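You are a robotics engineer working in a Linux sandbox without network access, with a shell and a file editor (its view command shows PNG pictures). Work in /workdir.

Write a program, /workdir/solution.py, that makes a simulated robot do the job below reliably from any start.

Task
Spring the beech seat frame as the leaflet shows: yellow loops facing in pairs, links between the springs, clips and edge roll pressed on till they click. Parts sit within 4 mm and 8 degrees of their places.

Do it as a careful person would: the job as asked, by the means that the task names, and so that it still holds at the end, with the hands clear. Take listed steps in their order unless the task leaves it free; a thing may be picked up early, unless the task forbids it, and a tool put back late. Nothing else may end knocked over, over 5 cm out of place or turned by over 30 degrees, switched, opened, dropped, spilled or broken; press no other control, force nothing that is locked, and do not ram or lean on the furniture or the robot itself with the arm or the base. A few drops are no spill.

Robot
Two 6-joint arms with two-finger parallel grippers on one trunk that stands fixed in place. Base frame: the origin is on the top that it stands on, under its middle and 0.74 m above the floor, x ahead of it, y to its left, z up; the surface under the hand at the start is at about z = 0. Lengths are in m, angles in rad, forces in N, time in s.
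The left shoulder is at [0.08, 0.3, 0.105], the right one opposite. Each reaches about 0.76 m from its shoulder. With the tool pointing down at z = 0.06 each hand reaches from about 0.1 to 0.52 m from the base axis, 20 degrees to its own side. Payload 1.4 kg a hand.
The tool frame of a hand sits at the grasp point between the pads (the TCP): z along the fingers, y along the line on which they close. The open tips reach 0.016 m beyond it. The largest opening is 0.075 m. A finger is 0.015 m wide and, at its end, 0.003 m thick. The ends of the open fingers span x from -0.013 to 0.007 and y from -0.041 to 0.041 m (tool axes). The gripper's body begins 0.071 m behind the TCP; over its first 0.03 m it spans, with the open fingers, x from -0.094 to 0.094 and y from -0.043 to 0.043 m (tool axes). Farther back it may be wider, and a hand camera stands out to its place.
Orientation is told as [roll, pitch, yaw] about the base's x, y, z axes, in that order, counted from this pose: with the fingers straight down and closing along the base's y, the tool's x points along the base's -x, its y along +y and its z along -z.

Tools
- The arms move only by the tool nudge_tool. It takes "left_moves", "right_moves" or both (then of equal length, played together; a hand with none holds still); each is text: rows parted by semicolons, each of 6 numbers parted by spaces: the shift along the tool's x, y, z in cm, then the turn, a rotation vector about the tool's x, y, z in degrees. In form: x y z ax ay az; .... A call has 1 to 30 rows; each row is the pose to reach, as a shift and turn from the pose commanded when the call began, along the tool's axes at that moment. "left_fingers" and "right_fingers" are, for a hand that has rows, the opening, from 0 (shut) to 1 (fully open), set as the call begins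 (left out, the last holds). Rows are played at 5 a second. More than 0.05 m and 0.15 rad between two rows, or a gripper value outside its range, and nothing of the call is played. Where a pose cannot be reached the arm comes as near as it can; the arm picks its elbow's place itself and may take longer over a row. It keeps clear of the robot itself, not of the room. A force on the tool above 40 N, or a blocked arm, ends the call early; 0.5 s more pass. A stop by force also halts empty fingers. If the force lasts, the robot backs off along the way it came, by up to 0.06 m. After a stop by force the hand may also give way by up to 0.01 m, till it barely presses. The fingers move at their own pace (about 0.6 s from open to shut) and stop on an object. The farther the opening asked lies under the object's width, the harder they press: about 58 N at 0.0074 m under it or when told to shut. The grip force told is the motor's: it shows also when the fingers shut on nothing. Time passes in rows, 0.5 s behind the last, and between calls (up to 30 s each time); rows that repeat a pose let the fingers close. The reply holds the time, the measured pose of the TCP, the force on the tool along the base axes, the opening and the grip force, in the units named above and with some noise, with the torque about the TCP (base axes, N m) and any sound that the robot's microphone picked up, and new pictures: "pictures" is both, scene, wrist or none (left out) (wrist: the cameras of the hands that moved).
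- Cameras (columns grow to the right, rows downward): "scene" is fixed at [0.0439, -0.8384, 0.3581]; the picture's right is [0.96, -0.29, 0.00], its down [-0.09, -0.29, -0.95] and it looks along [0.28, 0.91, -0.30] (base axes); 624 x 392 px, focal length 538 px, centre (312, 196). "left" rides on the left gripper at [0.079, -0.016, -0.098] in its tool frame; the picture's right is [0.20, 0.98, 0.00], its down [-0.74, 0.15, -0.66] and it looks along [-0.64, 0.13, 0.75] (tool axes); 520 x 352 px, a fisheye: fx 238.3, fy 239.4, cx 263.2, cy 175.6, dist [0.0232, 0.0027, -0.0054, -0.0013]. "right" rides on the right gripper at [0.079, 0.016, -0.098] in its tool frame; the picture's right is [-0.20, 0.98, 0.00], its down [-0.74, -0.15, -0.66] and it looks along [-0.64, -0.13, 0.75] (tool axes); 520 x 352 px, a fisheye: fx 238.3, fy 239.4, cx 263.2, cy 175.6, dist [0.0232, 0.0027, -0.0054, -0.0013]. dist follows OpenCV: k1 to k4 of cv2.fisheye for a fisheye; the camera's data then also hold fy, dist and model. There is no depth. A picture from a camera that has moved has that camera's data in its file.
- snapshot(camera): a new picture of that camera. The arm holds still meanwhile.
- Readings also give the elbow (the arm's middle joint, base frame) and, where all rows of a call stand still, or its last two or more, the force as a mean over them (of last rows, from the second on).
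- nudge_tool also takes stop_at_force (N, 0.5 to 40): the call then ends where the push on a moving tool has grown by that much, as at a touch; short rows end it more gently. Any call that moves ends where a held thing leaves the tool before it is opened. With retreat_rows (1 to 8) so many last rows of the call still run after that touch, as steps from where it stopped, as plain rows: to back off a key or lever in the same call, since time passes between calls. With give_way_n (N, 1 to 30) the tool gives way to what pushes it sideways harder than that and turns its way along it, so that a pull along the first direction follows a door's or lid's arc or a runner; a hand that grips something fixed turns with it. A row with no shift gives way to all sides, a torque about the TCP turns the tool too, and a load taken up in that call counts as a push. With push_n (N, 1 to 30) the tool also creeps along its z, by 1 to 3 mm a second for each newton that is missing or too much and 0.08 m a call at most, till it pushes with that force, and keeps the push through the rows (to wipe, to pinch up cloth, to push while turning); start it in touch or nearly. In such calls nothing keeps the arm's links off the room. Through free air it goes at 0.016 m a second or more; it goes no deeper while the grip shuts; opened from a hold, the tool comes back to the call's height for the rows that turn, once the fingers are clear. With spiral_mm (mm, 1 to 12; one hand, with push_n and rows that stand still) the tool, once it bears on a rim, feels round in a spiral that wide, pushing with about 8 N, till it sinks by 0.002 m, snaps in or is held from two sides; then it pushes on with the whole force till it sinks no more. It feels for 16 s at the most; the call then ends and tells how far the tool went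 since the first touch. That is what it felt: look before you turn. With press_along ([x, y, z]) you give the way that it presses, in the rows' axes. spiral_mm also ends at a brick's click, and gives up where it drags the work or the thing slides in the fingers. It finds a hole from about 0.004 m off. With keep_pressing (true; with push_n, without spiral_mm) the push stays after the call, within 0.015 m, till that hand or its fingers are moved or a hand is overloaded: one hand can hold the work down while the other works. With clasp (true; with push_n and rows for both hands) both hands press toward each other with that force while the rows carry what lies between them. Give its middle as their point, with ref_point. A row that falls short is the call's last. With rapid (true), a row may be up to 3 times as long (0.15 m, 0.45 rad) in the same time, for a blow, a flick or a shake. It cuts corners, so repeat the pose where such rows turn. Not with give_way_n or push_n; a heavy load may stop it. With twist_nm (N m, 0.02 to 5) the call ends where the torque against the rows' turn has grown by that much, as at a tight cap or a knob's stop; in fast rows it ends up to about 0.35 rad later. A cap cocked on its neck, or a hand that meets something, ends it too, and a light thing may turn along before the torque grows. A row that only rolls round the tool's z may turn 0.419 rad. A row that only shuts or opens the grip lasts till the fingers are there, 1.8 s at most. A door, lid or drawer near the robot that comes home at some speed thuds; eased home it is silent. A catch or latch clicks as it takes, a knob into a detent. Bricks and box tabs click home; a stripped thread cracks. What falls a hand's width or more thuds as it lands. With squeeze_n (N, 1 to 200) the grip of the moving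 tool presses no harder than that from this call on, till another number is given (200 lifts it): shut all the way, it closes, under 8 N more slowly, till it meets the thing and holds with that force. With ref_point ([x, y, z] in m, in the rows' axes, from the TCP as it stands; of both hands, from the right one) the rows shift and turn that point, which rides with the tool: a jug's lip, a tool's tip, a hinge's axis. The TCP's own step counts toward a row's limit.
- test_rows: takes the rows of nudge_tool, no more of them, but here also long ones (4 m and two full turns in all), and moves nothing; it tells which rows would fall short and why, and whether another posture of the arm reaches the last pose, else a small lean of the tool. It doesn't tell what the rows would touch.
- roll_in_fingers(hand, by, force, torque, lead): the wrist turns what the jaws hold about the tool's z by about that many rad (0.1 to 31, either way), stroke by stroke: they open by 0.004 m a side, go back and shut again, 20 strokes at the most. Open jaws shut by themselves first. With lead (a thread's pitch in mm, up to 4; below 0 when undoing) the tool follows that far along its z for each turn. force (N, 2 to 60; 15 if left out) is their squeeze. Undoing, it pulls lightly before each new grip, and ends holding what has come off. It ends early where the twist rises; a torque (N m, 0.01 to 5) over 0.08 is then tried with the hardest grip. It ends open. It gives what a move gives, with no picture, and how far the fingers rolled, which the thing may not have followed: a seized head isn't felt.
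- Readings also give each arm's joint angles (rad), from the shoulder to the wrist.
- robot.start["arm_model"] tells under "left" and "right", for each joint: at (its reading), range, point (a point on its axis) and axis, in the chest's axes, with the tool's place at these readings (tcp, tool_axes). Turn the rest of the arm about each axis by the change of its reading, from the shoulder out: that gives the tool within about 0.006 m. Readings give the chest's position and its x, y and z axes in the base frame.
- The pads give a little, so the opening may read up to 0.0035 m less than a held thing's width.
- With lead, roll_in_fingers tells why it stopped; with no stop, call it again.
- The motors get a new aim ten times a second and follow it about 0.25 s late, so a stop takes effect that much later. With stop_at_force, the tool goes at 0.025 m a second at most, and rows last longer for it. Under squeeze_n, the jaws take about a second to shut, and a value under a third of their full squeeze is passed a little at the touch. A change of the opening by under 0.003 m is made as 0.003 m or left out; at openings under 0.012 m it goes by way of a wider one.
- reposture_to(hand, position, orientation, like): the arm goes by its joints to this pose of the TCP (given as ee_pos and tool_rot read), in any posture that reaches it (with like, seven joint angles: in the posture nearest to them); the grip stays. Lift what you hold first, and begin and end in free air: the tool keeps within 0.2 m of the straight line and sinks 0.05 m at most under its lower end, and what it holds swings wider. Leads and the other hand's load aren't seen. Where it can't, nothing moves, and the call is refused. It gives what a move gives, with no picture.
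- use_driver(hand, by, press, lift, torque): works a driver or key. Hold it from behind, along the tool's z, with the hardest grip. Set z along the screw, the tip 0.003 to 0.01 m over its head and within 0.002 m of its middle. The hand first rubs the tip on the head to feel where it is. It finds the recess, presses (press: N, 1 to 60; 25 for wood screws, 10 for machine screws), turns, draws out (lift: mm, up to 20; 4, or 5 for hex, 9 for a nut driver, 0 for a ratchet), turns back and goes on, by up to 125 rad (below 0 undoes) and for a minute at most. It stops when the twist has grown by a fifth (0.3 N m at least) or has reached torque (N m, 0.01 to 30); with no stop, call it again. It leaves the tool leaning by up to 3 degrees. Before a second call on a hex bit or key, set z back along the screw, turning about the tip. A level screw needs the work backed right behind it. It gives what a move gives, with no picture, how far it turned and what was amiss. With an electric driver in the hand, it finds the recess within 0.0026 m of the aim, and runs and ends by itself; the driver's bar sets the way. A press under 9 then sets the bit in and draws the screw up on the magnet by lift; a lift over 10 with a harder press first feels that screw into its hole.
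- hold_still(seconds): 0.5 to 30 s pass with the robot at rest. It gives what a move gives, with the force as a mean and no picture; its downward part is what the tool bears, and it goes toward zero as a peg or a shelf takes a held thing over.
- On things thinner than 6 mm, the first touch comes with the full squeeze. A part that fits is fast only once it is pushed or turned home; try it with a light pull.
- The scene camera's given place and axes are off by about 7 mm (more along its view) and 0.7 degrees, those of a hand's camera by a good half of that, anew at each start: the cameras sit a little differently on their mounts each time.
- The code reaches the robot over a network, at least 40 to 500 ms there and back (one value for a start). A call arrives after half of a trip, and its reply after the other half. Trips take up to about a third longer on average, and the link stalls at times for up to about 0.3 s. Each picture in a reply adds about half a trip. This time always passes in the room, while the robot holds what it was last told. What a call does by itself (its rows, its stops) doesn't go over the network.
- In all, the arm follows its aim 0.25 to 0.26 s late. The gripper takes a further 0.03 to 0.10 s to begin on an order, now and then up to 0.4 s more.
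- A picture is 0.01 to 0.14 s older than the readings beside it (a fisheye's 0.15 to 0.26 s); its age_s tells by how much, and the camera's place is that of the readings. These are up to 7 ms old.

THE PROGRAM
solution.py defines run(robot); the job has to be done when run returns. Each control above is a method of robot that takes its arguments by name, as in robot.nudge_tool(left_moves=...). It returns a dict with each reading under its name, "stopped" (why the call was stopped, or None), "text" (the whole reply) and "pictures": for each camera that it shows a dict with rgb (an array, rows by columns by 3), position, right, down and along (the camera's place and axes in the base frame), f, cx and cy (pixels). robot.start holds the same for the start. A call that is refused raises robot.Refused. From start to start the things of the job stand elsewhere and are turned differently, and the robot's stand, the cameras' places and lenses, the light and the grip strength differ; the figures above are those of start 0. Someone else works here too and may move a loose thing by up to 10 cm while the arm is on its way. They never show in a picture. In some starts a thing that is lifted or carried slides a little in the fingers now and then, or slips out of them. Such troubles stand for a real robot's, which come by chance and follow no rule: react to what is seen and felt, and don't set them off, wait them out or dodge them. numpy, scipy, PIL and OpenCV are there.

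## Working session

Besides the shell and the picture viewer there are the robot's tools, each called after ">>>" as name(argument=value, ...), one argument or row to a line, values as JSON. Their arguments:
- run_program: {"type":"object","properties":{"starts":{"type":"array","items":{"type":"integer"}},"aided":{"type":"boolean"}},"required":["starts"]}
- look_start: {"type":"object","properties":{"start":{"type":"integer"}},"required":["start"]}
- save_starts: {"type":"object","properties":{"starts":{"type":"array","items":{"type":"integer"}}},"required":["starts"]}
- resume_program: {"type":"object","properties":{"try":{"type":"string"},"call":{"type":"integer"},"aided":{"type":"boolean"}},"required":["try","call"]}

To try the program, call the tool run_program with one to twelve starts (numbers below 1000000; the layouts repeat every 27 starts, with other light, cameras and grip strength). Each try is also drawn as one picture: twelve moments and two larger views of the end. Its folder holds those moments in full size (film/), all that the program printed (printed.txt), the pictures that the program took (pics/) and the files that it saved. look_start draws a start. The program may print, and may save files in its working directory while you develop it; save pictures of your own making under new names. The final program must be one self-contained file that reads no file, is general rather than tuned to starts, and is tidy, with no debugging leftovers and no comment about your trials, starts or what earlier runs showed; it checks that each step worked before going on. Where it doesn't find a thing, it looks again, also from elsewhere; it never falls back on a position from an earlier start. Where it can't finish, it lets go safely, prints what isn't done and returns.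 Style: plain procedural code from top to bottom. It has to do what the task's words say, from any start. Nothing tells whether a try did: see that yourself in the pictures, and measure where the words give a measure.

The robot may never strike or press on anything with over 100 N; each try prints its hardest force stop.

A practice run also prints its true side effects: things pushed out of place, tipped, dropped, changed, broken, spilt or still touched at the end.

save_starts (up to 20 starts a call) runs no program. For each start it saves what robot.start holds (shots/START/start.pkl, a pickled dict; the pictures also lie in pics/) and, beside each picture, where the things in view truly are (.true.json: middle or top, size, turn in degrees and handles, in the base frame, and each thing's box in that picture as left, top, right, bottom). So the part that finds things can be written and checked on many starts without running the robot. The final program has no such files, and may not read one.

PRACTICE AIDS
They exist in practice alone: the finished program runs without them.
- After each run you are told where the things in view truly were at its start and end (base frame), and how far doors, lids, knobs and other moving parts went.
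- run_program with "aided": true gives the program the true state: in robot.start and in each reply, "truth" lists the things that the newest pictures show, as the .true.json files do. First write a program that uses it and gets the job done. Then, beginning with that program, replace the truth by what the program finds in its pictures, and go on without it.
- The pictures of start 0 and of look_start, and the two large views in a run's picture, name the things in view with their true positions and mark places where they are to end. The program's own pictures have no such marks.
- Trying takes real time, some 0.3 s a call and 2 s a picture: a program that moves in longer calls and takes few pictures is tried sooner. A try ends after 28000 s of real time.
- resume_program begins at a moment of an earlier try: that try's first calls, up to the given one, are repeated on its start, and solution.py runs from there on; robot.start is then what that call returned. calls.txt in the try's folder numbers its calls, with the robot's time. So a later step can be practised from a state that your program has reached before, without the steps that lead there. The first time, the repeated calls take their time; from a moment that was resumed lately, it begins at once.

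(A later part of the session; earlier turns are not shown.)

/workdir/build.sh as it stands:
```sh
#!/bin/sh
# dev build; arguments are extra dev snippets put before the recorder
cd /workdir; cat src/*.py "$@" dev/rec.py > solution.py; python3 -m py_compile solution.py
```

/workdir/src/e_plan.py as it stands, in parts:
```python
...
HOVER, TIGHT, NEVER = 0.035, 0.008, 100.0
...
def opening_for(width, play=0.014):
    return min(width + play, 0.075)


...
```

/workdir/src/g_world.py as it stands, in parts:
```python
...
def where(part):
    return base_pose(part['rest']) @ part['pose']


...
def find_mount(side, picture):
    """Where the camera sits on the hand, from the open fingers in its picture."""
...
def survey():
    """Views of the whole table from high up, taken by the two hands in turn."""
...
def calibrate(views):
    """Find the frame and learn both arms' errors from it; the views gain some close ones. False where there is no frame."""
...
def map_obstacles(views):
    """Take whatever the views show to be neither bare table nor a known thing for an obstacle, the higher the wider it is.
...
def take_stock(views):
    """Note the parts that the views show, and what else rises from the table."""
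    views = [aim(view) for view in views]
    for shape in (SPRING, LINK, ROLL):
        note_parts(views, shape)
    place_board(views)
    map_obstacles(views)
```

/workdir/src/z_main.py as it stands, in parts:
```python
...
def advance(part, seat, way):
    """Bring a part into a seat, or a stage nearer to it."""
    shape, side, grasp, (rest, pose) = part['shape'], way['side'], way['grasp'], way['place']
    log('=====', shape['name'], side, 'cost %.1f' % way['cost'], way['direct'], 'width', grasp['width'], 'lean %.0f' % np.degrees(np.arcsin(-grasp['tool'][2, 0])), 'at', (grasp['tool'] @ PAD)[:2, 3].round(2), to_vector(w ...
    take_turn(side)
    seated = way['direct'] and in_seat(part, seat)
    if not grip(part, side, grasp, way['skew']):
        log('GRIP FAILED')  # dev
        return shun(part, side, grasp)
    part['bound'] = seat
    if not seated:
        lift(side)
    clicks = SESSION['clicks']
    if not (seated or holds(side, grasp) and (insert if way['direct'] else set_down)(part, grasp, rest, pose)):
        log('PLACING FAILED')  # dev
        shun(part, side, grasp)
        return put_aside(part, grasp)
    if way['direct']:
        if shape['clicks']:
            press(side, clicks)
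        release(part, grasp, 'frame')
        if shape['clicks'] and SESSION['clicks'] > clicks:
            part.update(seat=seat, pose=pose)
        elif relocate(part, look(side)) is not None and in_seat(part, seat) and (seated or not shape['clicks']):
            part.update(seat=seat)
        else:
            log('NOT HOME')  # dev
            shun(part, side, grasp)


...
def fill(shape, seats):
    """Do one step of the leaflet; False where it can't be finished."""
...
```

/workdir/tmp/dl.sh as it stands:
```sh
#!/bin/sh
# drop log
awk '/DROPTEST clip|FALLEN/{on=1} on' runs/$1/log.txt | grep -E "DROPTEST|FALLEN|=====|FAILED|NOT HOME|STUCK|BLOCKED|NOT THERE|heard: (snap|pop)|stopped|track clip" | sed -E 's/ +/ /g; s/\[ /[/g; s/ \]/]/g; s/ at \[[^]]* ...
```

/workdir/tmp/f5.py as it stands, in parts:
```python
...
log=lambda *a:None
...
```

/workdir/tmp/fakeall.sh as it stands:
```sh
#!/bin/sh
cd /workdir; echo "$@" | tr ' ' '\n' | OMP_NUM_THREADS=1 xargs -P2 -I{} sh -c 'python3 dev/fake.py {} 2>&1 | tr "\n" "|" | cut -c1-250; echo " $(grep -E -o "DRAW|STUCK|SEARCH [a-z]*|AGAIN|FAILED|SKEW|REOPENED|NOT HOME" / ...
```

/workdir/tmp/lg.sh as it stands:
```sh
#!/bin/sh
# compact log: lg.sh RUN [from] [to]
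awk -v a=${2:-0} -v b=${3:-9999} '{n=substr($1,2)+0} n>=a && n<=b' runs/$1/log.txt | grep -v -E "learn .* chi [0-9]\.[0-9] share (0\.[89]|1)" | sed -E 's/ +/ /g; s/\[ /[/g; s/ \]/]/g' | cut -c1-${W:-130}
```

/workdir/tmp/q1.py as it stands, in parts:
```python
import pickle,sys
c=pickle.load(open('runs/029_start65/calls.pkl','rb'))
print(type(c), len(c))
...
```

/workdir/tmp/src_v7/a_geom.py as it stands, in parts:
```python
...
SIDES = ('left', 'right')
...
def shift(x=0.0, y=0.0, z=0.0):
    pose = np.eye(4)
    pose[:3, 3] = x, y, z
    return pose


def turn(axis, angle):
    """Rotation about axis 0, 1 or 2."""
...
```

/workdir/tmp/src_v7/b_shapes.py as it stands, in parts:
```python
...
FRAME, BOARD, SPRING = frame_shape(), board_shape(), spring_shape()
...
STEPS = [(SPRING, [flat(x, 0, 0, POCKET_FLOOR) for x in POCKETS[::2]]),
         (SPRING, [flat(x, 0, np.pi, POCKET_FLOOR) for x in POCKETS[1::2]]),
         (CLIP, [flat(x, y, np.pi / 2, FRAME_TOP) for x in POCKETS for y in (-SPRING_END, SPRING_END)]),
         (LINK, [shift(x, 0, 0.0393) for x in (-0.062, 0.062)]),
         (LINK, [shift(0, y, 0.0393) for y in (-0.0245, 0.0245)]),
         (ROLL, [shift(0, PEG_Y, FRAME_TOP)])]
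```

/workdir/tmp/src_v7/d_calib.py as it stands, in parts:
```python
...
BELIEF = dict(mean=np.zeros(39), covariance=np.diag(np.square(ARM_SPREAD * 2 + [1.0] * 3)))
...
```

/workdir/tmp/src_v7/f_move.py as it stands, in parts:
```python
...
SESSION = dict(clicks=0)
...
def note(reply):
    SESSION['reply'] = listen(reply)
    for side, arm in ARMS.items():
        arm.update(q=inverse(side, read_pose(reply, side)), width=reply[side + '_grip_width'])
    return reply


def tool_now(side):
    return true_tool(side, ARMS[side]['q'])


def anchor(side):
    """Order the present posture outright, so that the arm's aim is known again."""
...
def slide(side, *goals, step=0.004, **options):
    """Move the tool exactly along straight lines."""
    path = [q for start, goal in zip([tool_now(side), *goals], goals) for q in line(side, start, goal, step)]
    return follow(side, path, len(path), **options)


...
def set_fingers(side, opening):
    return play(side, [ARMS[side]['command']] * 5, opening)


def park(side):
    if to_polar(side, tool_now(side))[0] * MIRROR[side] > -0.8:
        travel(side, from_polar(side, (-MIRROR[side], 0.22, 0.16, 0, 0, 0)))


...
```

```bash
cd /workdir && ./build.sh && sh tmp/fakeall.sh 0 1 6 7 9 16 20 22 2>&1 | cut -c1-250; cat > dev/droptest2.py <<'E'

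_lift, _grip, _DROP = lift, grip, dict(armed=None, n={}, rng=None)
def grip(part, side, grasp, skew=0.0):
    ok = _grip(part, side, grasp, skew)
    if _DROP['rng'] is None:
        _DROP['rng'] = np.random.default_rng(int(abs(BELIEF['mean'][-3]) * 1e7))
    if ok and part['shape'] is not FRAME and not part['fallen'] and 'bound' not in part:
        name = part['shape']['name']
        n = _DROP['n'][name] = _DROP['n'].get(name, 0) + 1
        if n in dict(clip=(2,), link=(1, 2), spring=()).get(name, (1,)):
            _DROP['armed'] = (part, grasp)
    return ok
def lift(side, height=HOVER):
    armed, _DROP['armed'] = _DROP['armed'], None
    ok = _lift(side, height)
    if armed:
        part, grasp = armed
        rng = _DROP['rng']
        move = np.r_[rng.normal(size=2) * 0.003, rng.uniform(0, 0.03)]
        slide(side, shift(*move) @ tool_now(side) @ turn(1, rng.normal() * 0.05) @ turn(0, rng.normal() * 0.05), step=0.01, fade=(0,))
        log('DROPTEST', part['shape']['name'], where(part)[:3, 3])
        set_fingers(side, opening_for(grasp['width']))
        if where(part)[2, 3] <= 0.045:
            _lift(side, 0.02)
        set_fingers(side, 0)
        return False
    return ok
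del STEPS[4]
del STEPS[2][1][2:]
def run(robot):
    SESSION['robot'] = robot
    note(robot.start)
    for side in SIDES:
        find_mount(side, robot.start['pictures'][side])
        anchor(side)
    views = survey()
    map_obstacles(views)
    calibrate(views)
    take_stock(views)
    for shape, seats in STEPS:
        print(shape['name'], fill(shape, seats))
    for side in SIDES:
        park(side)
E
```

```text
layout 0 in place 17 of 17; picks 18 calls 364 pics 90 sim 848 s, cpu 46 s|	 
layout 1 in place 17 of 17; picks 21 calls 402 pics 95 sim 956 s, cpu 53 s|	 
layout 6 in place 17 of 17; picks 20 calls 394 pics 96 sim 932 s, cpu 56 s|	  1 DRAW,
layout 7 in place 17 of 17; picks 20 calls 382 pics 93 sim 903 s, cpu 52 s|	 
layout 9 in place 17 of 17; picks 18 calls 344 pics 90 sim 786 s, cpu 48 s|	 
layout 16 in place 17 of 17; picks 24 calls 449 pics 105 sim 1064 s, cpu 65 s|	  1 SKEW,
layout 20 in place 17 of 17; picks 19 calls 383 pics 92 sim 919 s, cpu 47 s|	 
layout 22 in place 17 of 17; picks 18 calls 370 pics 90 sim 881 s, cpu 44 s|	 
```

```bash
cd /workdir && ./build.sh dev/droptest2.py
```

```text
(no output)
```

>>> run_program(
  starts=[0,1,3,4,8,9,12,26],
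)

```text
start 0: the program ran to its end; ended at 655 s after 283 calls; force stops 0; side effects: none; picture: runs/032_start0/film.png
truly, at the start (base frame, m): beech seat frame middle [0.32, 0.131, 0.022], turned 102.0 degrees; zigzag spring middle [0.255, 0.474, 0.01], turned -8.0 degrees; zigzag spring middle [0.339, 0.472, 0.01], turned 0.0 degrees; zigzag spring middle [0.431, 0.491, 0.01], turned -179.0 degrees; zigzag spring middle [0.503, 0.458, 0.01], turned -2.0 degrees; spring link middle [0.356, -0.218, 0.01], turned -91.0 degrees; spring link middle [0.413, -0.17, 0.01], turned -102.0 degrees; spring link middle [0.471, -0.177, 0.01], turned -76.0 degrees; spring link middle [0.548, -0.21, 0.01], turned 174.0 degrees; spring clip middle [0.242, -0.203, 0.019], turned -91.0 degrees; spring clip middle [0.241, -0.249, 0.019], turned -91.0 degrees; spring clip middle [0.24, -0.295, 0.019], turned -91.0 degrees; spring clip middle [0.24, -0.341, 0.019], turned -91.0 degrees; spring clip middle [0.298, -0.204, 0.019], turned -91.0 degrees; spring clip middle [0.297, -0.25, 0.019], turned -91.0 degrees; spring clip middle [0.296, -0.296, 0.019], turned -91.0 degrees
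truly, at the end (base frame, m): beech seat frame middle [0.32, 0.131, 0.022], turned 102.0 degrees; zigzag spring middle [0.304, 0.159, 0.038], turned 102.0 degrees; zigzag spring middle [0.317, 0.098, 0.038], turned -78.0 degrees; zigzag spring middle [0.33, 0.039, 0.038], turned 102.0 degrees; zigzag spring middle [0.291, 0.219, 0.038], turned -79.0 degrees; spring link middle [0.324, 0.069, 0.048], turned 102.0 degrees; spring link middle [0.415, -0.164, 0.01], turned -117.0 degrees; spring link middle [0.471, -0.177, 0.01], turned -76.0 degrees; spring link middle [0.298, 0.19, 0.048], turned -78.0 degrees; spring clip middle [0.242, -0.203, 0.019], turned -91.0 degrees; spring clip middle [0.241, -0.249, 0.019], turned -91.0 degrees; spring clip middle [0.24, -0.295, 0.019], turned -91.0 degrees; spring clip middle [0.239, -0.341, 0.019], turned -91.0 degrees; spring clip middle [0.437, 0.06, 0.031], turned -78.0 degrees; spring clip middle [0.354, -0.253, 0.013], turned -103.0 degrees; spring clip middle [0.221, 0.016, 0.031], turned -78.0 degrees
spring True
spring True
clip True
link True
edge roll True

start 1: the program ran to its end; ended at 859 s after 336 calls; force stops 0; side effects: none; picture: runs/032_start1/film.png
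truly, at the start (base frame, m): beech seat frame middle [0.319, 0.194, 0.022], turned 0.0 degrees; zigzag spring middle [0.142, 0.558, 0.01], turned -28.0 degrees; zigzag spring middle [0.318, 0.569, 0.01], turned -30.0 degrees; zigzag spring middle [0.435, 0.607, 0.01], turned 0.0 degrees; zigzag spring middle [0.557, 0.591, 0.01], turned -5.0 degrees; spring link middle [0.427, -0.071, 0.01], turned 103.0 degrees; spring link middle [0.443, -0.211, 0.01], turned -123.0 degrees; spring link middle [0.566, -0.114, 0.01], turned 27.0 degrees; spring link middle [0.489, -0.097, 0.01], turned -86.0 degrees; spring clip middle [0.209, -0.061, 0.019], turned -79.0 degrees; spring clip middle [0.218, -0.106, 0.019], turned -79.0 degrees; spring clip middle [0.227, -0.151, 0.019], turned -79.0 degrees; spring clip middle [0.236, -0.196, 0.019], turned -79.0 degrees; spring clip middle [0.264, -0.05, 0.019], turned -79.0 degrees; spring clip middle [0.273, -0.095, 0.019], turned -79.0 degrees; spring clip middle [0.282, -0.14, 0.019], turned -79.0 degrees
truly, at the end (base frame, m): beech seat frame middle [0.319, 0.194, 0.022], turned 0.0 degrees; zigzag spring middle [0.225, 0.204, 0.038], turned 0.0 degrees; zigzag spring middle [0.35, 0.204, 0.038], turned 0.0 degrees; zigzag spring middle [0.412, 0.205, 0.038], turned 180.0 degrees; zigzag spring middle [0.288, 0.205, 0.038], turned 180.0 degrees; spring link middle [0.38, 0.204, 0.048], turned -180.0 degrees; spring link middle [0.257, 0.204, 0.048], turned -1.0 degrees; spring link middle [0.566, -0.114, 0.01], turned 27.0 degrees; spring link middle [0.493, -0.094, 0.01], turned -84.0 degrees; spring clip middle [0.225, 0.094, 0.031], turned 0.0 degrees; spring clip middle [0.218, -0.106, 0.019], turned -79.0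 degrees; spring clip middle [0.227, -0.151, 0.019], turned -79.0 degrees; spring clip middle [0.236, -0.197, 0.019], turned -79.0 degrees; spring clip middle [0.226, 0.315, 0.031], turned 0.0 degrees; spring clip middle [0.273, -0.095, 0.019], turned -79.0 degrees; spring clip middle [0.282, -0.141, 0.019], turned -79.0 degrees
spring True
spring True
clip True
link True
edge roll True

start 3: the program ran to its end; ended at 806 s after 330 calls; force stops 0; side effects: none; picture: runs/032_start3/film.png
truly, at the start (base frame, m): beech seat frame middle [0.345, 0.027, 0.022], turned -91.0 degrees; zigzag spring middle [0.153, 0.339, 0.01], turned 0.0 degrees; zigzag spring middle [0.299, 0.374, 0.01], turned 12.0 degrees; zigzag spring middle [0.397, 0.348, 0.01], turned -5.0 degrees; zigzag spring middle [0.498, 0.416, 0.01], turned 8.0 degrees; spring link middle [0.367, -0.301, 0.01], turned 156.0 degrees; spring link middle [0.555, -0.373, 0.01], turned -88.0 degrees; spring link middle [0.596, -0.237, 0.01], turned -85.0 degrees; spring link middle [0.493, -0.283, 0.01], turned -68.0 degrees; spring clip middle [0.208, -0.269, 0.019], turned -111.0 degrees; spring clip middle [0.192, -0.312, 0.019], turned -111.0 degrees; spring clip middle [0.176, -0.355, 0.019], turned -111.0 degrees; spring clip middle [0.159, -0.398, 0.019], turned -111.0 degrees; spring clip middle [0.261, -0.289, 0.019], turned -111.0 degrees; spring clip middle [0.244, -0.332, 0.019], turned -111.0 degrees; spring clip middle [0.228, -0.375, 0.019], turned -111.0 degrees
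truly, at the end (base frame, m): beech seat frame middle [0.345, 0.027, 0.022], turned -91.0 degrees; zigzag spring middle [0.355, 0.059, 0.038], turned 89.0 degrees; zigzag spring middle [0.355, -0.004, 0.038], turned -90.0 degrees; zigzag spring middle [0.356, 0.118, 0.038], turned -91.0 degrees; zigzag spring middle [0.354, -0.064, 0.038], turned 89.0 degrees; spring link middle [0.555, -0.373, 0.01], turned -88.0 degrees; spring link middle [0.596, -0.237, 0.01], turned -85.0 degrees; spring link middle [0.354, -0.034, 0.048], turned 89.0 degrees; spring clip middle [0.466, 0.119, 0.031], turned -91.0 degrees; spring clip middle [0.192, -0.312, 0.019], turned -111.0 degrees; spring clip middle [0.176, -0.355, 0.019], turned -111.0 degrees; spring clip middle [0.159, -0.398, 0.019], turned -111.0 degrees; spring clip middle [0.261, -0.289, 0.019], turned -111.0 degrees; spring clip middle [0.244, -0.332, 0.019], turned -111.0 degrees; spring clip middle [0.245, 0.121, 0.031], turned 89.0 degrees; spring clip middle [0.211, -0.419, 0.019], turned -111.0 degrees
spring True
spring True
clip True
link True
edge roll True

start 4: the program ran to its end; ended at 878 s after 332 calls; force stops 0; side effects: none; picture: runs/032_start4/film.png
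truly, at the start (base frame, m): beech seat frame middle [0.393, 0.124, 0.022], turned -3.0 degrees; zigzag spring middle [0.252, 0.439, 0.01], turned -7.0 degrees; zigzag spring middle [0.339, 0.417, 0.01], turned -4.0 degrees; zigzag spring middle [0.421, 0.419, 0.01], turned -2.0 degrees; zigzag spring middle [0.588, 0.502, 0.01], turned 13.0 degrees; spring link middle [0.416, -0.241, 0.01], turned -54.0 degrees; spring link middle [0.399, -0.354, 0.01], turned -122.0 degrees; spring link middle [0.618, -0.207, 0.01], turned 148.0 degrees; spring link middle [0.547, -0.286, 0.01], turned -77.0 degrees; spring clip middle [0.195, -0.245, 0.019], turned -71.0 degrees; spring clip middle [0.21, -0.288, 0.019], turned -71.0 degrees; spring clip middle [0.225, -0.332, 0.019], turned -71.0 degrees; spring clip middle [0.24, -0.375, 0.019], turned -71.0 degrees; spring clip middle [0.248, -0.226, 0.019], turned -71.0 degrees; spring clip middle [0.263, -0.27, 0.019], turned -71.0 degrees; spring clip middle [0.278, -0.313, 0.019], turned -71.0 degrees
truly, at the end (base frame, m): beech seat frame middle [0.393, 0.125, 0.022], turned -3.0 degrees; zigzag spring middle [0.487, 0.13, 0.038], turned 177.0 degrees; zigzag spring middle [0.424, 0.132, 0.038], turned -3.0 degrees; zigzag spring middle [0.303, 0.139, 0.038], turned -3.0 degrees; zigzag spring middle [0.363, 0.136, 0.038], turned 177.0 degrees; spring link middle [0.419, -0.239, 0.01], turned -55.0 degrees; spring link middle [0.335, 0.137, 0.048], turned 177.0 degrees; spring link middle [0.456, 0.131, 0.048], turned -2.0 degrees; spring link middle [0.524, -0.197, 0.01], turned -77.0 degrees; spring clip middle [0.195, -0.244, 0.019], turned -71.0 degrees; spring clip middle [0.21, -0.288, 0.019], turned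 -71.0 degrees; spring clip middle [0.225, -0.331, 0.019], turned -71.0 degrees; spring clip middle [0.24, -0.375, 0.019], turned -71.0 degrees; spring clip middle [0.306, 0.249, 0.031], turned -3.0 degrees; spring clip middle [0.268, -0.268, 0.033], turned -71.0 degrees; spring clip middle [0.295, 0.029, 0.031], turned -3.0 degrees
spring True
spring True
clip True
link True
edge roll True

start 8: the program ran to its end; ended at 804 s after 330 calls; force stops 0; side effects: none; picture: runs/032_start8/film.png
truly, at the start (base frame, m): beech seat frame middle [0.308, 0.037, 0.022], turned -84.0 degrees; zigzag spring middle [0.238, 0.393, 0.01], turned 15.0 degrees; zigzag spring middle [0.344, 0.386, 0.01], turned 3.0 degrees; zigzag spring middle [0.419, 0.365, 0.01], turned 0.0 degrees; zigzag spring middle [0.523, 0.351, 0.01], turned -7.0 degrees; spring link middle [0.446, -0.305, 0.01], turned -97.0 degrees; spring link middle [0.375, -0.411, 0.01], turned 108.0 degrees; spring link middle [0.397, -0.289, 0.01], turned -112.0 degrees; spring link middle [0.519, -0.388, 0.01], turned -77.0 degrees; spring clip middle [0.213, -0.276, 0.019], turned -116.0 degrees; spring clip middle [0.193, -0.317, 0.019], turned -116.0 degrees; spring clip middle [0.172, -0.358, 0.019], turned -116.0 degrees; spring clip middle [0.152, -0.4, 0.019], turned -116.0 degrees; spring clip middle [0.263, -0.301, 0.019], turned -116.0 degrees; spring clip middle [0.243, -0.342, 0.019], turned -116.0 degrees; spring clip middle [0.223, -0.383, 0.019], turned -116.0 degrees
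truly, at the end (base frame, m): beech seat frame middle [0.308, 0.037, 0.022], turned -84.0 degrees; zigzag spring middle [0.315, 0.069, 0.038], turned 96.0 degrees; zigzag spring middle [0.308, 0.128, 0.038], turned -84.0 degrees; zigzag spring middle [0.32, 0.005, 0.038], turned -84.0 degrees; zigzag spring middle [0.326, -0.055, 0.038], turned 96.0 degrees; spring link middle [0.31, 0.097, 0.048], turned -83.0 degrees; spring link middle [0.379, -0.421, 0.01], turned 108.0 degrees; spring link middle [0.324, -0.025, 0.048], turned -83.0 degrees; spring link middle [0.464, -0.414, 0.01], turned -70.0 degrees; spring clip middle [0.213, -0.276, 0.019], turned -116.0 degrees; spring clip middle [0.193, -0.317, 0.019], turned -116.0 degrees; spring clip middle [0.172, -0.358, 0.019], turned -116.0 degrees; spring clip middle [0.152, -0.4, 0.019], turned -116.0 degrees; spring clip middle [0.221, -0.28, 0.045], turned -68.0 degrees; spring clip middle [0.417, 0.142, 0.031], turned 96.0 degrees; spring clip middle [0.202, -0.424, 0.019], turned -116.0 degrees
spring True
spring True
clip True
link True
edge roll True

start 9: the program ran to its end; ended at 703 s after 292 calls; force stops 0; side effects: none; picture: runs/032_start9/film.png
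truly, at the start (base frame, m): beech seat frame middle [0.39, -0.184, 0.022], turned 95.0 degrees; zigzag spring middle [0.141, 0.053, 0.01], turned 24.0 degrees; zigzag spring middle [0.269, 0.174, 0.01], turned 0.0 degrees; zigzag spring middle [0.337, 0.129, 0.01], turned 0.0 degrees; zigzag spring middle [0.449, 0.168, 0.01], turned 16.0 degrees; spring link middle [0.402, -0.487, 0.01], turned -118.0 degrees; spring link middle [0.4, -0.632, 0.01], turned -80.0 degrees; spring link middle [0.479, -0.486, 0.01], turned -85.0 degrees; spring link middle [0.553, -0.509, 0.01], turned -60.0 degrees; spring clip middle [0.258, -0.515, 0.019], turned -117.0 degrees; spring clip middle [0.237, -0.556, 0.019], turned -117.0 degrees; spring clip middle [0.216, -0.597, 0.019], turned -117.0 degrees; spring clip middle [0.329, -0.499, 0.019], turned -117.0 degrees; spring clip middle [0.308, -0.54, 0.019], turned -117.0 degrees; spring clip middle [0.287, -0.581, 0.019], turned -117.0 degrees; spring clip middle [0.266, -0.622, 0.019], turned -117.0 degrees
truly, at the end (base frame, m): beech seat frame middle [0.39, -0.184, 0.022], turned 95.0 degrees; zigzag spring middle [0.383, -0.216, 0.038], turned -85.0 degrees; zigzag spring middle [0.389, -0.278, 0.038], turned 95.0 degrees; zigzag spring middle [0.377, -0.155, 0.038], turned 95.0 degrees; zigzag spring middle [0.372, -0.093, 0.038], turned -85.0 degrees; spring link middle [0.385, -0.247, 0.048], turned -85.0 degrees; spring link middle [0.374, -0.124, 0.048], turned 95.0 degrees; spring link middle [0.479, -0.486, 0.01], turned -85.0 degrees; spring link middle [0.553, -0.509, 0.01], turned -60.0 degrees; spring clip middle [0.195, -0.407, 0.008], turned -176.0 degrees; spring clip middle [0.278, -0.287,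 0.031], turned -85.0 degrees; spring clip middle [0.237, -0.556, 0.019], turned -117.0 degrees; spring clip middle [0.216, -0.597, 0.019], turned -117.0 degrees; spring clip middle [0.308, -0.54, 0.019], turned -117.0 degrees; spring clip middle [0.287, -0.581, 0.019], turned -117.0 degrees; spring clip middle [0.266, -0.622, 0.019], turned -117.0 degrees
spring True
spring True
clip True
link True
edge roll True

start 12: the program ran to its end; ended at 863 s after 301 calls; force stops 0; side effects: none; picture: runs/032_start12/film.png
truly, at the start (base frame, m): beech seat frame middle [0.317, 0.186, 0.022], turned -80.0 degrees; zigzag spring middle [0.217, 0.534, 0.01], turned 11.0 degrees; zigzag spring middle [0.319, 0.554, 0.01], turned 9.0 degrees; zigzag spring middle [0.419, 0.509, 0.01], turned -1.0 degrees; zigzag spring middle [0.574, 0.513, 0.01], turned 37.0 degrees; spring link middle [0.533, -0.107, 0.01], turned -81.0 degrees; spring link middle [0.387, -0.237, 0.01], turned -117.0 degrees; spring link middle [0.397, -0.146, 0.01], turned -63.0 degrees; spring link middle [0.514, -0.229, 0.01], turned -118.0 degrees; spring clip middle [0.248, -0.104, 0.019], turned -118.0 degrees; spring clip middle [0.226, -0.145, 0.019], turned -118.0 degrees; spring clip middle [0.204, -0.185, 0.019], turned -118.0 degrees; spring clip middle [0.183, -0.226, 0.019], turned -118.0 degrees; spring clip middle [0.297, -0.13, 0.019], turned -118.0 degrees; spring clip middle [0.275, -0.171, 0.019], turned -118.0 degrees; spring clip middle [0.254, -0.212, 0.019], turned -118.0 degrees
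truly, at the end (base frame, m): beech seat frame middle [0.317, 0.186, 0.022], turned -80.0 degrees; zigzag spring middle [0.309, 0.28, 0.038], turned -80.0 degrees; zigzag spring middle [0.333, 0.157, 0.038], turned -80.0 degrees; zigzag spring middle [0.321, 0.218, 0.038], turned 100.0 degrees; zigzag spring middle [0.343, 0.096, 0.038], turned 100.0 degrees; spring link middle [0.533, -0.107, 0.01], turned -81.0 degrees; spring link middle [0.39, -0.238, 0.01], turned -118.0 degrees; spring link middle [0.315, 0.249, 0.048], turned -79.0 degrees; spring link middle [0.339, 0.126, 0.048], turned -80.0 degrees; spring clip middle [0.202, 0.26, 0.031], turned -80.0 degrees; spring clip middle [0.246, -0.108, 0.033], turned 58.0 degrees; spring clip middle [0.204, -0.185, 0.019], turned -118.0 degrees; spring clip middle [0.183, -0.226, 0.019], turned -118.0 degrees; spring clip middle [0.419, 0.299, 0.031], turned -80.0 degrees; spring clip middle [0.275, -0.171, 0.019], turned -118.0 degrees; spring clip middle [0.254, -0.211, 0.019], turned -118.0 degrees
spring True
spring True
clip True
link True
edge roll True

start 26: the program ran to its end; ended at 793 s after 314 calls; force stops 0; side effects: none; picture: runs/032_start26/film.png
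truly, at the start (base frame, m): beech seat frame middle [0.309, 0.076, 0.022], turned -84.0 degrees; zigzag spring middle [0.199, 0.403, 0.01], turned -5.0 degrees; zigzag spring middle [0.284, 0.4, 0.01], turned 4.0 degrees; zigzag spring middle [0.356, 0.434, 0.01], turned 2.0 degrees; zigzag spring middle [0.439, 0.406, 0.01], turned 7.0 degrees; spring link middle [0.343, -0.262, 0.01], turned -84.0 degrees; spring link middle [0.367, -0.363, 0.01], turned -59.0 degrees; spring link middle [0.437, -0.249, 0.01], turned -78.0 degrees; spring link middle [0.497, -0.303, 0.01], turned -85.0 degrees; spring clip middle [0.165, -0.273, 0.019], turned -69.0 degrees; spring clip middle [0.182, -0.316, 0.019], turned -69.0 degrees; spring clip middle [0.198, -0.359, 0.019], turned -69.0 degrees; spring clip middle [0.215, -0.402, 0.019], turned -69.0 degrees; spring clip middle [0.217, -0.253, 0.019], turned -69.0 degrees; spring clip middle [0.252, -0.286, 0.019], turned -50.0 degrees; spring clip middle [0.251, -0.338, 0.019], turned -69.0 degrees
truly, at the end (base frame, m): beech seat frame middle [0.309, 0.076, 0.022], turned -84.0 degrees; zigzag spring middle [0.322, 0.046, 0.038], turned -84.0 degrees; zigzag spring middle [0.329, -0.014, 0.038], turned 96.0 degrees; zigzag spring middle [0.309, 0.169, 0.038], turned -84.0 degrees; zigzag spring middle [0.316, 0.108, 0.038], turned 96.0 degrees; spring link middle [0.313, 0.138, 0.048], turned -84.0 degrees; spring link middle [0.369, -0.367, 0.01], turned -64.0 degrees; spring link middle [0.439, -0.244, 0.01], turned -77.0 degrees; spring link middle [0.325, 0.017, 0.048], turned 96.0 degrees; spring clip middle [0.165, -0.273, 0.019], turned -69.0 degrees; spring clip middle [0.182, -0.316, 0.019], turned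 -69.0 degrees; spring clip middle [0.198, -0.359, 0.019], turned -71.0 degrees; spring clip middle [0.215, -0.402, 0.019], turned -69.0 degrees; spring clip middle [0.419, 0.18, 0.031], turned -84.0 degrees; spring clip middle [0.252, -0.286, 0.019], turned -50.0 degrees; spring clip middle [0.233, -0.317, 0.028], turned 82.0 degrees
spring True
spring True
clip True
link True
edge roll True
```

```bash
cd /workdir && for s in 0 1 3 4 8 9 12 26; do echo "-- $s"; W=90 sh tmp/dl.sh 032_start$s | grep -v "track clip" | sed -E 's/\[([0-9]+)\]/\1/; s/PLACING FAILED/PF/; s/DROPTEST/DROP/; s/===== //' | awk '{ if ($2=="DROP") printf "\n%s %s %s |", $1,$2,$3; else if ($2=="FALLEN") printf " %s |", substr($0,index($0,"FALLEN")); else if ($2=="link"||$2=="edge"||$2=="left"||$2=="right") printf " go |"; else printf " %s %s |", $2,$3 } END{print ""}' | cut -c1-260; done
```

```text
-- 0

125 DROP clip | PF  | FALLEN clip 0.84 0.87 [0.3644 -0.2509 0.012] [0. 0. -1.] 2.92 | go | ['heard: snap'] | go |
161 DROP link | PF  | FALLEN link 0.94 0.93 [0.4251 -0.1605 0.] [0. 0. 1.] 1.11 | go |
180 DROP link | PF  | FALLEN link 0.89 0.91 [0.5584 -0.1994 0.] [0. 0. 1.] 3.0 | go | go | go |
236 DROP edge | PF  | go | go | ['heard: snap'] |
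-- 1

159 DROP clip | PF  | FALLEN clip 0.88 0.85 [0.2161 -0.0657 0.034] [0. 0. 1.] 0.22 | go | ['heard: snap'] | go |
206 DROP link | PF  | FALLEN link 0.9 0.91 [0.4511 -0.2096 0.] [0. 0. 1.] 0.96 | go |
226 DROP link | PF  | FALLEN link 0.93 0.92 [0.4922 -0.0877 0.] [0. 0. 1.] 1.69 | go | go | GRIP FAILED | FALLEN link 0.87 0.89 [0.1627 -0.186 0.] [0. 0. 1.] 1.14 | go | go | go |
306 DROP edge | PF  | go | ['heard: snap'] |
-- 3

176 DROP clip | PF  | FALLEN clip 0.86 0.54 [0.1939 -0.4268 0.0279] [0. 1. 0.] 2.74 | FALLEN clip 0.78 0.87 [0.1982 -0.4212 0.02] [0. 0. 1.] 2.8 | go | ['heard: snap'] | go |
224 DROP link | PF  | FALLEN link 0.95 0.92 [0.3604 -0.3033 0.] [0. 0. 1.] 2.7 | go |
243 DROP link | PF  | FALLEN link 0.96 0.87 [0.4799 -0.287 0.] [0. 0. 1.] 1.95 | go | go | go |
301 DROP edge | PF  | go | ['heard: snap'] |
-- 4

152 DROP clip | PF  | FALLEN clip 0.87 0.9 [0.2634 -0.267 0.034] [0. 0. 1.] 0.34 | go | ['heard: snap'] | go |
194 DROP link | PF  | FALLEN link 0.95 0.95 [0.4137 -0.2393 0.] [0. 0. 1.] 2.18 | go | GRIP FAILED | go |
223 DROP link | PF  | FALLEN link 0.93 0.46 [0.6144 -0.2049 0.] [0. 0. 1.] 2.46 | FALLEN link 0.93 0.95 [0.6136 -0.2073 0.] [0. 0. 1.] 2.46 | go | go | go | go |
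304 DROP edge | PF  | go | ['heard: snap'] |
-- 8

176 DROP clip | PF  | FALLEN clip 0.7 0.56 [0.2241 -0.2797 0.034] [0. 0. 1.] 0.34 | go | ['heard: snap'] | go |
222 DROP link | PF  | FALLEN link 0.95 0.95 [0.4021 -0.2833 0.] [0. 0. 1.] 1.13 | go |
241 DROP link | PF  | FALLEN link 0.93 0.86 [0.3838 -0.4211 0.] [0. 0. 1.] 1.88 | go | GRIP FAILED | go | go | go |
302 DROP edge | PF  | go | ['heard: snap'] |
-- 9

133 DROP clip | PF  | FALLEN clip 0.63 0.91 [0.1931 -0.4092 0.0079] [0. 1. 0.] 1.67 | go | ['heard: snap'] | go |
171 DROP link | PF  | FALLEN link 0.93 0.95 [0.4018 -0.6381 0.] [0. 0. 1.] 1.77 | go | go |
208 DROP link | PF  | FALLEN link 0.95 0.94 [0.4065 -0.4856 0.] [0. 0. 1.] 1.02 | go | go |
244 DROP edge | PF  | go | go | ['heard: snap'] |
-- 12

150 DROP clip | PF  | FALLEN clip 0.86 0.82 [0.2357 -0.11 0.032] [0. 0. -1.] 2.58 | go | ['heard: snap'] | go |
199 DROP link | PF  | FALLEN link 0.95 0.91 [0.3729 -0.1342 0.] [0. 0. 1.] 2.06 | go |
218 DROP link | PF  | FALLEN link 0.95 0.92 [0.3792 -0.2409 0.] [0. 0. 1.] 1.09 | go | go | go |
271 DROP edge | PF  | go | ['heard: snap'] |
-- 26
 FALLEN clip 0.85 0.79 [0.2573 -0.2896 0.02] [0. 0. 1.] 0.67 | go | ['heard: snap'] | go |
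160 DROP clip | PF  | FALLEN clip 0.87 0.85 [0.2367 -0.3205 0.0279] [0. 1. 0.] -0.17 | go | ['heard: snap'] | go | GRIP FAILED | go |
213 DROP link | PF  | FALLEN link 0.93 0.85 [0.3759 -0.3682 0.] [0. 0. 1.] 2.01 | go |
232 DROP link | PF  | FALLEN link 0.95 0.95 [0.446 -0.2479 0.] [0. 0. 1.] 1.79 | go | go | go |
286 DROP edge | PF  | go | ['heard: snap'] |
```

```bash
cd /workdir && cat tmp/acc.py; python3 tmp/acc.py 029; W=170 sh tmp/lg.sh 032_start4 240 300 | grep -E "=====|CENTRE|relocate|ALIGN|held|NOT"; ls runs/032_start4
```

```text
exec(open('/workdir/dev/env.py').read())
for r in sorted(os.listdir('runs')):
    if r[:3] not in sys.argv[1:]: continue
    s,C,D=runs.load(r); B,A,P,b=D['end']; o=[]
    for n in ('spring','link'):
        ps=sorted([p for p in P if p['shape']==n and 'seat' in p],key=lambda p:tuple(p['seat'][:2,3]))
        o.append(' '.join('%4.1f,%4.1f'%tuple((p['pose']-p['seat'])[:2,3]*1e3) for p in ps))
    print('%-4s'%r[9:],' | '.join(o))
102   0.4,-0.9 -0.2, 0.1  0.7,-0.6  0.4,-0.8 |  0.1, 0.3  0.9, 0.3  1.3, 0.8  0.6, 0.3
110  -0.3, 0.1  0.8,-0.2 -1.0,-0.0  0.2, 0.1 | -0.5,-0.4  0.6,-0.2 -0.5, 0.3 -0.2,-0.3
49   -1.1,-0.7 -0.1,-0.0 -0.9,-0.7 -0.7, 0.6 |  1.7, 0.5  1.7, 0.3  1.8,-0.8  1.0, 0.8
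59   -0.8,-0.8 -0.5,-1.2 -0.3,-0.9 -0.7,-0.1 |  1.7, 0.5  3.2, 0.1  2.5,-0.1 -0.2,-1.1
62   -1.8, 0.5  0.0, 0.1  0.7, 0.4  0.0,-0.0 | -0.5,-0.8 -0.2,-1.2  0.2,-0.8 -1.2, 0.8
64   -1.0,-0.8  0.7, 0.1 -0.6, 0.4 -1.1, 1.1 |  0.9, 0.8  0.4, 1.3  1.1, 1.6 -0.1, 0.4
65    0.8,-0.2 -1.4,-0.5 -0.2,-0.3  0.2,-0.9 | 
66   -0.7, 0.0 -0.6, 0.4 -0.8, 0.2  1.0, 0.1 |  1.0,-0.2  1.0, 1.8  2.1, 1.8  1.4, 1.2
67   -0.7, 0.8  0.3,-0.2  1.0, 0.9  1.4, 0.8 |  1.2, 0.3 -0.8,-0.0 -0.1, 0.3  0.2, 1.5
68    0.0,-0.7 -0.0,-0.2  2.1,-1.0  1.1,-0.8 |  0.3,-0.3 -0.2, 0.5  0.7, 1.0  0.1, 0.8
75   -1.5, 0.0  0.3,-0.4  0.2,-0.8  0.6,-0.4 |  0.7,-1.1  1.9,-1.5  2.0, 0.6  0.6, 1.0
83   -1.3,-0.2  0.2, 0.6 -0.7, 0.3 -1.2,-0.9 |  1.2,-2.1  1.3,-0.5  0.4,-0.8  0.9,-1.1
[244] ===== link right cost 5.4 False width 0.018 lean 35 at [0. -0.] [0.614 -0.207 2.463] [0.062 0.] 
[251] held (0.92, 45, [-2.5, 0.4, -0.2, 2.3, -12.0, 4.0])
[254] ===== link left cost 0.2 True width 0.018 lean 10 at [-0. 0.] [0.142 0.063 -1.754] [0.062 0.] 
[267] held (1.0, 56, [0.4, -0.1, 0.1, 0.4, -0.9, 1.4])
[267] ALIGN depth -13.7 [-1.3 -0. 22.5 -1.7 8.2 -9.7] [0. 0.]
[269] held (1.0, 55, [0.4, 0.0, 0.0, 0.4, -2.0, -1.8])
[269] ALIGN depth 7.6 [0.3 0.1 1.2 -2.9 -3.1 4.9] [0. 0.]
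[269] CENTRE [-0.3 -0.1 -1.2]
[272] relocate 0.91 80 [-0.4 0.1 -1.7 -2.2 7.3 4.]
[272] ===== link right cost 1.1 True width 0.018 lean -15 at [0. -0.] [0.393 -0.355 1.018] [-0.062 0.] 
[284] held (0.93, 50, [-1.2, -0.1, -0.9, -0.7, -7.9, 0.0])
[284] ALIGN depth -11.2 [-1.3 -0.6 20. -10.9 12. 2.5] [0. 0.]
[286] held (0.85, 47, [-1.6, 0.0, -0.7, -0.5, -4.7, -0.8])
[286] ALIGN depth 8.2 [0.9 -0.9 0.6 -1.8 -1.8 4.] [0. 0.]
[286] CENTRE [-0.9 1. -0.6]
[287] CENTRE [1.4 -0.6 -1.4]
[288] CENTRE [0.4 -0.4 -1.5]
[289] CENTRE [0.9 -0.8 -0.9]
[293] relocate 0.81 60 [1.4 -0.2 -1.6 7.8 -1.7 -4.3]
[298] ===== edge roll right cost 0.2 True width 0.025 lean 10 at [-0. 0.] [0.323 -0.119 -0.262] [0. -0.146] 
calls.pkl
calls.txt
film
film.png
log.txt
pics
printed.txt
solution.py
```

```bash
cd /workdir && python3 tmp/acc.py 028 032; grep -c "NOT HOME" runs/029*/log.txt | tr '\n' ' ' | sed 's/runs\/029_start//g; s/\/log.txt//g'; W=170 sh tmp/lg.sh 029_start59 0 900 | awk '/===== link/{on=1} on' | grep -E "=====|CENTRE|relocate|NOT"
```

```text
108  -0.2,-1.2 -1.5,-0.1  0.3,-0.8 -0.6,-2.0 | -2.3, 0.4 -2.6,-0.4 -1.9, 1.0 -1.5,-0.0
43   -2.5,-0.5 -0.6,-0.8  0.4, 1.0  0.9,-0.6 |  1.2,-0.2  0.2, 1.4  0.2, 1.8  0.2, 0.7
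51   -1.3,-0.6  0.9,-0.2 -0.1, 0.2  0.6, 0.4 | -1.2, 0.2 -1.7,-0.3  0.3, 1.6 -0.2, 0.1
52   -1.3, 0.0 -1.3, 0.4  0.5,-0.7 -0.5,-0.1 |  0.3,-2.0  0.4, 0.8 -0.9,-0.1  1.1,-1.6
53   -1.7, 0.7  0.2, 0.2  0.7, 1.2 -0.3, 0.3 | -0.1,-0.0 -0.3,-0.1 -0.6, 2.4 -0.1, 0.4
55   -0.1,-0.3  0.5,-0.1  0.3,-1.2  0.7,-1.1 |  0.2,-1.3  2.5,-1.2  0.3,-0.9 -1.2,-0.7
56   -2.1,-0.1  0.6,-0.7 -0.7, 0.3 -0.9,-0.8 |  2.2,-0.6  3.3,-1.0  2.9,-0.9  3.0, 0.3
60   -0.2, 0.3 -0.5, 0.4  0.8,-1.3 -0.8,-0.0 | -0.8,-1.5 -1.0,-1.6 -1.2,-1.6 -0.3, 1.0
61   -0.3,-1.2 -1.4,-1.0  0.9,-0.8  2.0,-0.3 |  0.9,-0.6 -0.2,-0.8  0.6, 0.9  2.0, 0.3
63    0.2,-0.6 -2.5, 0.1 -1.5,-0.3 -1.1, 0.7 | -0.1,-0.1 -0.4, 0.5 -0.6, 0.5  0.4,-0.9
74    0.2, 0.6  0.0, 0.4  0.1,-0.2  0.6,-0.9 |  1.6,-1.3  0.5,-0.1  0.4,-0.2 -0.1,-0.9
82    0.0,-0.4 -0.6,-0.3 -0.2,-0.5  1.6,-0.7 |  0.9,-1.0  0.1,-0.6  0.3,-0.6  0.1,-0.6
0     0.1,-0.6 -1.3, 0.2 -0.7, 0.9 -0.7,-0.5 |  0.6,-1.2 -0.2,-0.8
1    -1.7,-0.1 -0.1, 0.7 -0.2,-0.3 -0.0, 1.1 |  0.0,-0.1 -0.3,-0.2
12   -0.6,-0.8 -0.4, 0.3  0.6,-0.1  0.1,-0.6 | -0.1,-0.9  0.7, 1.0
26   -0.0, 0.8  0.3, 0.2 -0.0, 0.2  0.5, 0.8 |  1.0, 0.8 -0.9,-0.5
3     0.6, 0.4  0.7,-0.0  0.0, 0.1  0.9, 0.1 | -1.0,-0.7 -1.4,-0.3
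4     0.8, 0.0 -0.3, 0.5 -1.0,-0.7  0.1, 0.7 |  1.4, 0.2  0.0, 0.1
8     1.0,-0.0 -0.3, 0.8 -0.0,-0.6  0.0,-1.4 |  2.4,-1.1  1.4,-0.8
9    -0.7,-1.2 -0.7,-0.2 -0.2, 0.9  0.5,-0.4 | -0.8,-0.1 -0.3, 0.9
102:0 110:0 49:0 59:0 62:0 64:0 65:0 66:0 67:0 68:0 75:0 83:0 [268] ===== link right cost 2.5 False width 0.018 lean -0 at [-0. 0.] [0.429 -0.279 1.489] [-0.062 0.] 
[278] ===== link left cost 0.0 True width 0.018 lean -0 at [-0. 0.] [0.104 -0.101 0.391] [-0.062 0.] 
[291] CENTRE [-0.2 -0.9 -2.2]
[292] CENTRE [0.8 0.4 0.8]
[295] relocate 0.87 81 [-0.4 -1.3 0.4 -8.2 7.7 -9.4]
[295] ===== link right cost 0.7 True width 0.018 lean 20 at [0. -0.] [0.57 -0.22 -3.114] [0.062 0.] 
[308] CENTRE [0.3 -1.9 -2.4]
[309] CENTRE [-0. 1.8 -0.8]
[310] CENTRE [-1.1 -0.8 -3.2]
[311] CENTRE [-0.2 0.7 0.7]
[314] relocate 0.9 78 [-0.7 -2.1 -0.1 -7.3 -13.8 9.9]
[319] relocate 0.95 41 [-0.9 0.4 -0.5 -1.4 -6.8 -3.7]
[319] relocate 0.87 26 [0.8 -0.6 -0.8 3.6 5.4 -0.2]
[319] ===== link right cost 2.1 True width 0.018 lean 35 at [0. -0.] [0.443 -0.193 -1.355] [0. 0.0245] 
[330] CENTRE [2.2 -0.7 1.]
[331] CENTRE [-1.1 0.3 -3.4]
[332] CENTRE [1.2 0.7 1.4]
[333] CENTRE [-1.9 -1.2 -2.6]
[337] relocate 0.97 83 [1.5 -0.3 -1.8 -3.9 -2.3 -16.1]
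[337] ===== link right cost 2.0 True width 0.018 lean 25 at [-0. 0.] [0.499 -0.204 1.769] [0. -0.0245] 
[348] CENTRE [0.9 -1.5 -3.9]
[349] CENTRE [-0. 1. 1.]
[352] relocate 0.93 81 [-0.5 1. -0.9 3.9 0.6 -3.7]
[357] relocate 0.87 62 [-1.5 1. -1. 0.8 5.5 0.1]
[357] relocate 0.84 37 [-0. 0.5 -0.7 -3.4 -5.5 -3.6]
[357] relocate 0.72 23 [0.2 0.1 -0.6 0.3 -1. 4.5]
[357] relocate 0.84 51 [1. -1.1 -1.4 4.9 1.9 1.6]
[361] ===== edge roll right cost 0.4 True width 0.025 lean 15 at [-0. 0.] [0.407 -0.091 -0.036] [0. -0.146] 
[417] relocate 0.9 64 [-0.1 -1.4 1.3 4.2 1.9 -2.]
[417] relocate 0.85 35 [0.4 -1.3 1.4 -0.2 4.9 2.9]
[417] relocate 0.71 22 [-0.6 1.4 1.1 -3.2 4.9 -5.5]
[417] relocate 0.84 51 [0. 1.8 1.6 2.1 -1.9 -0.9]
```

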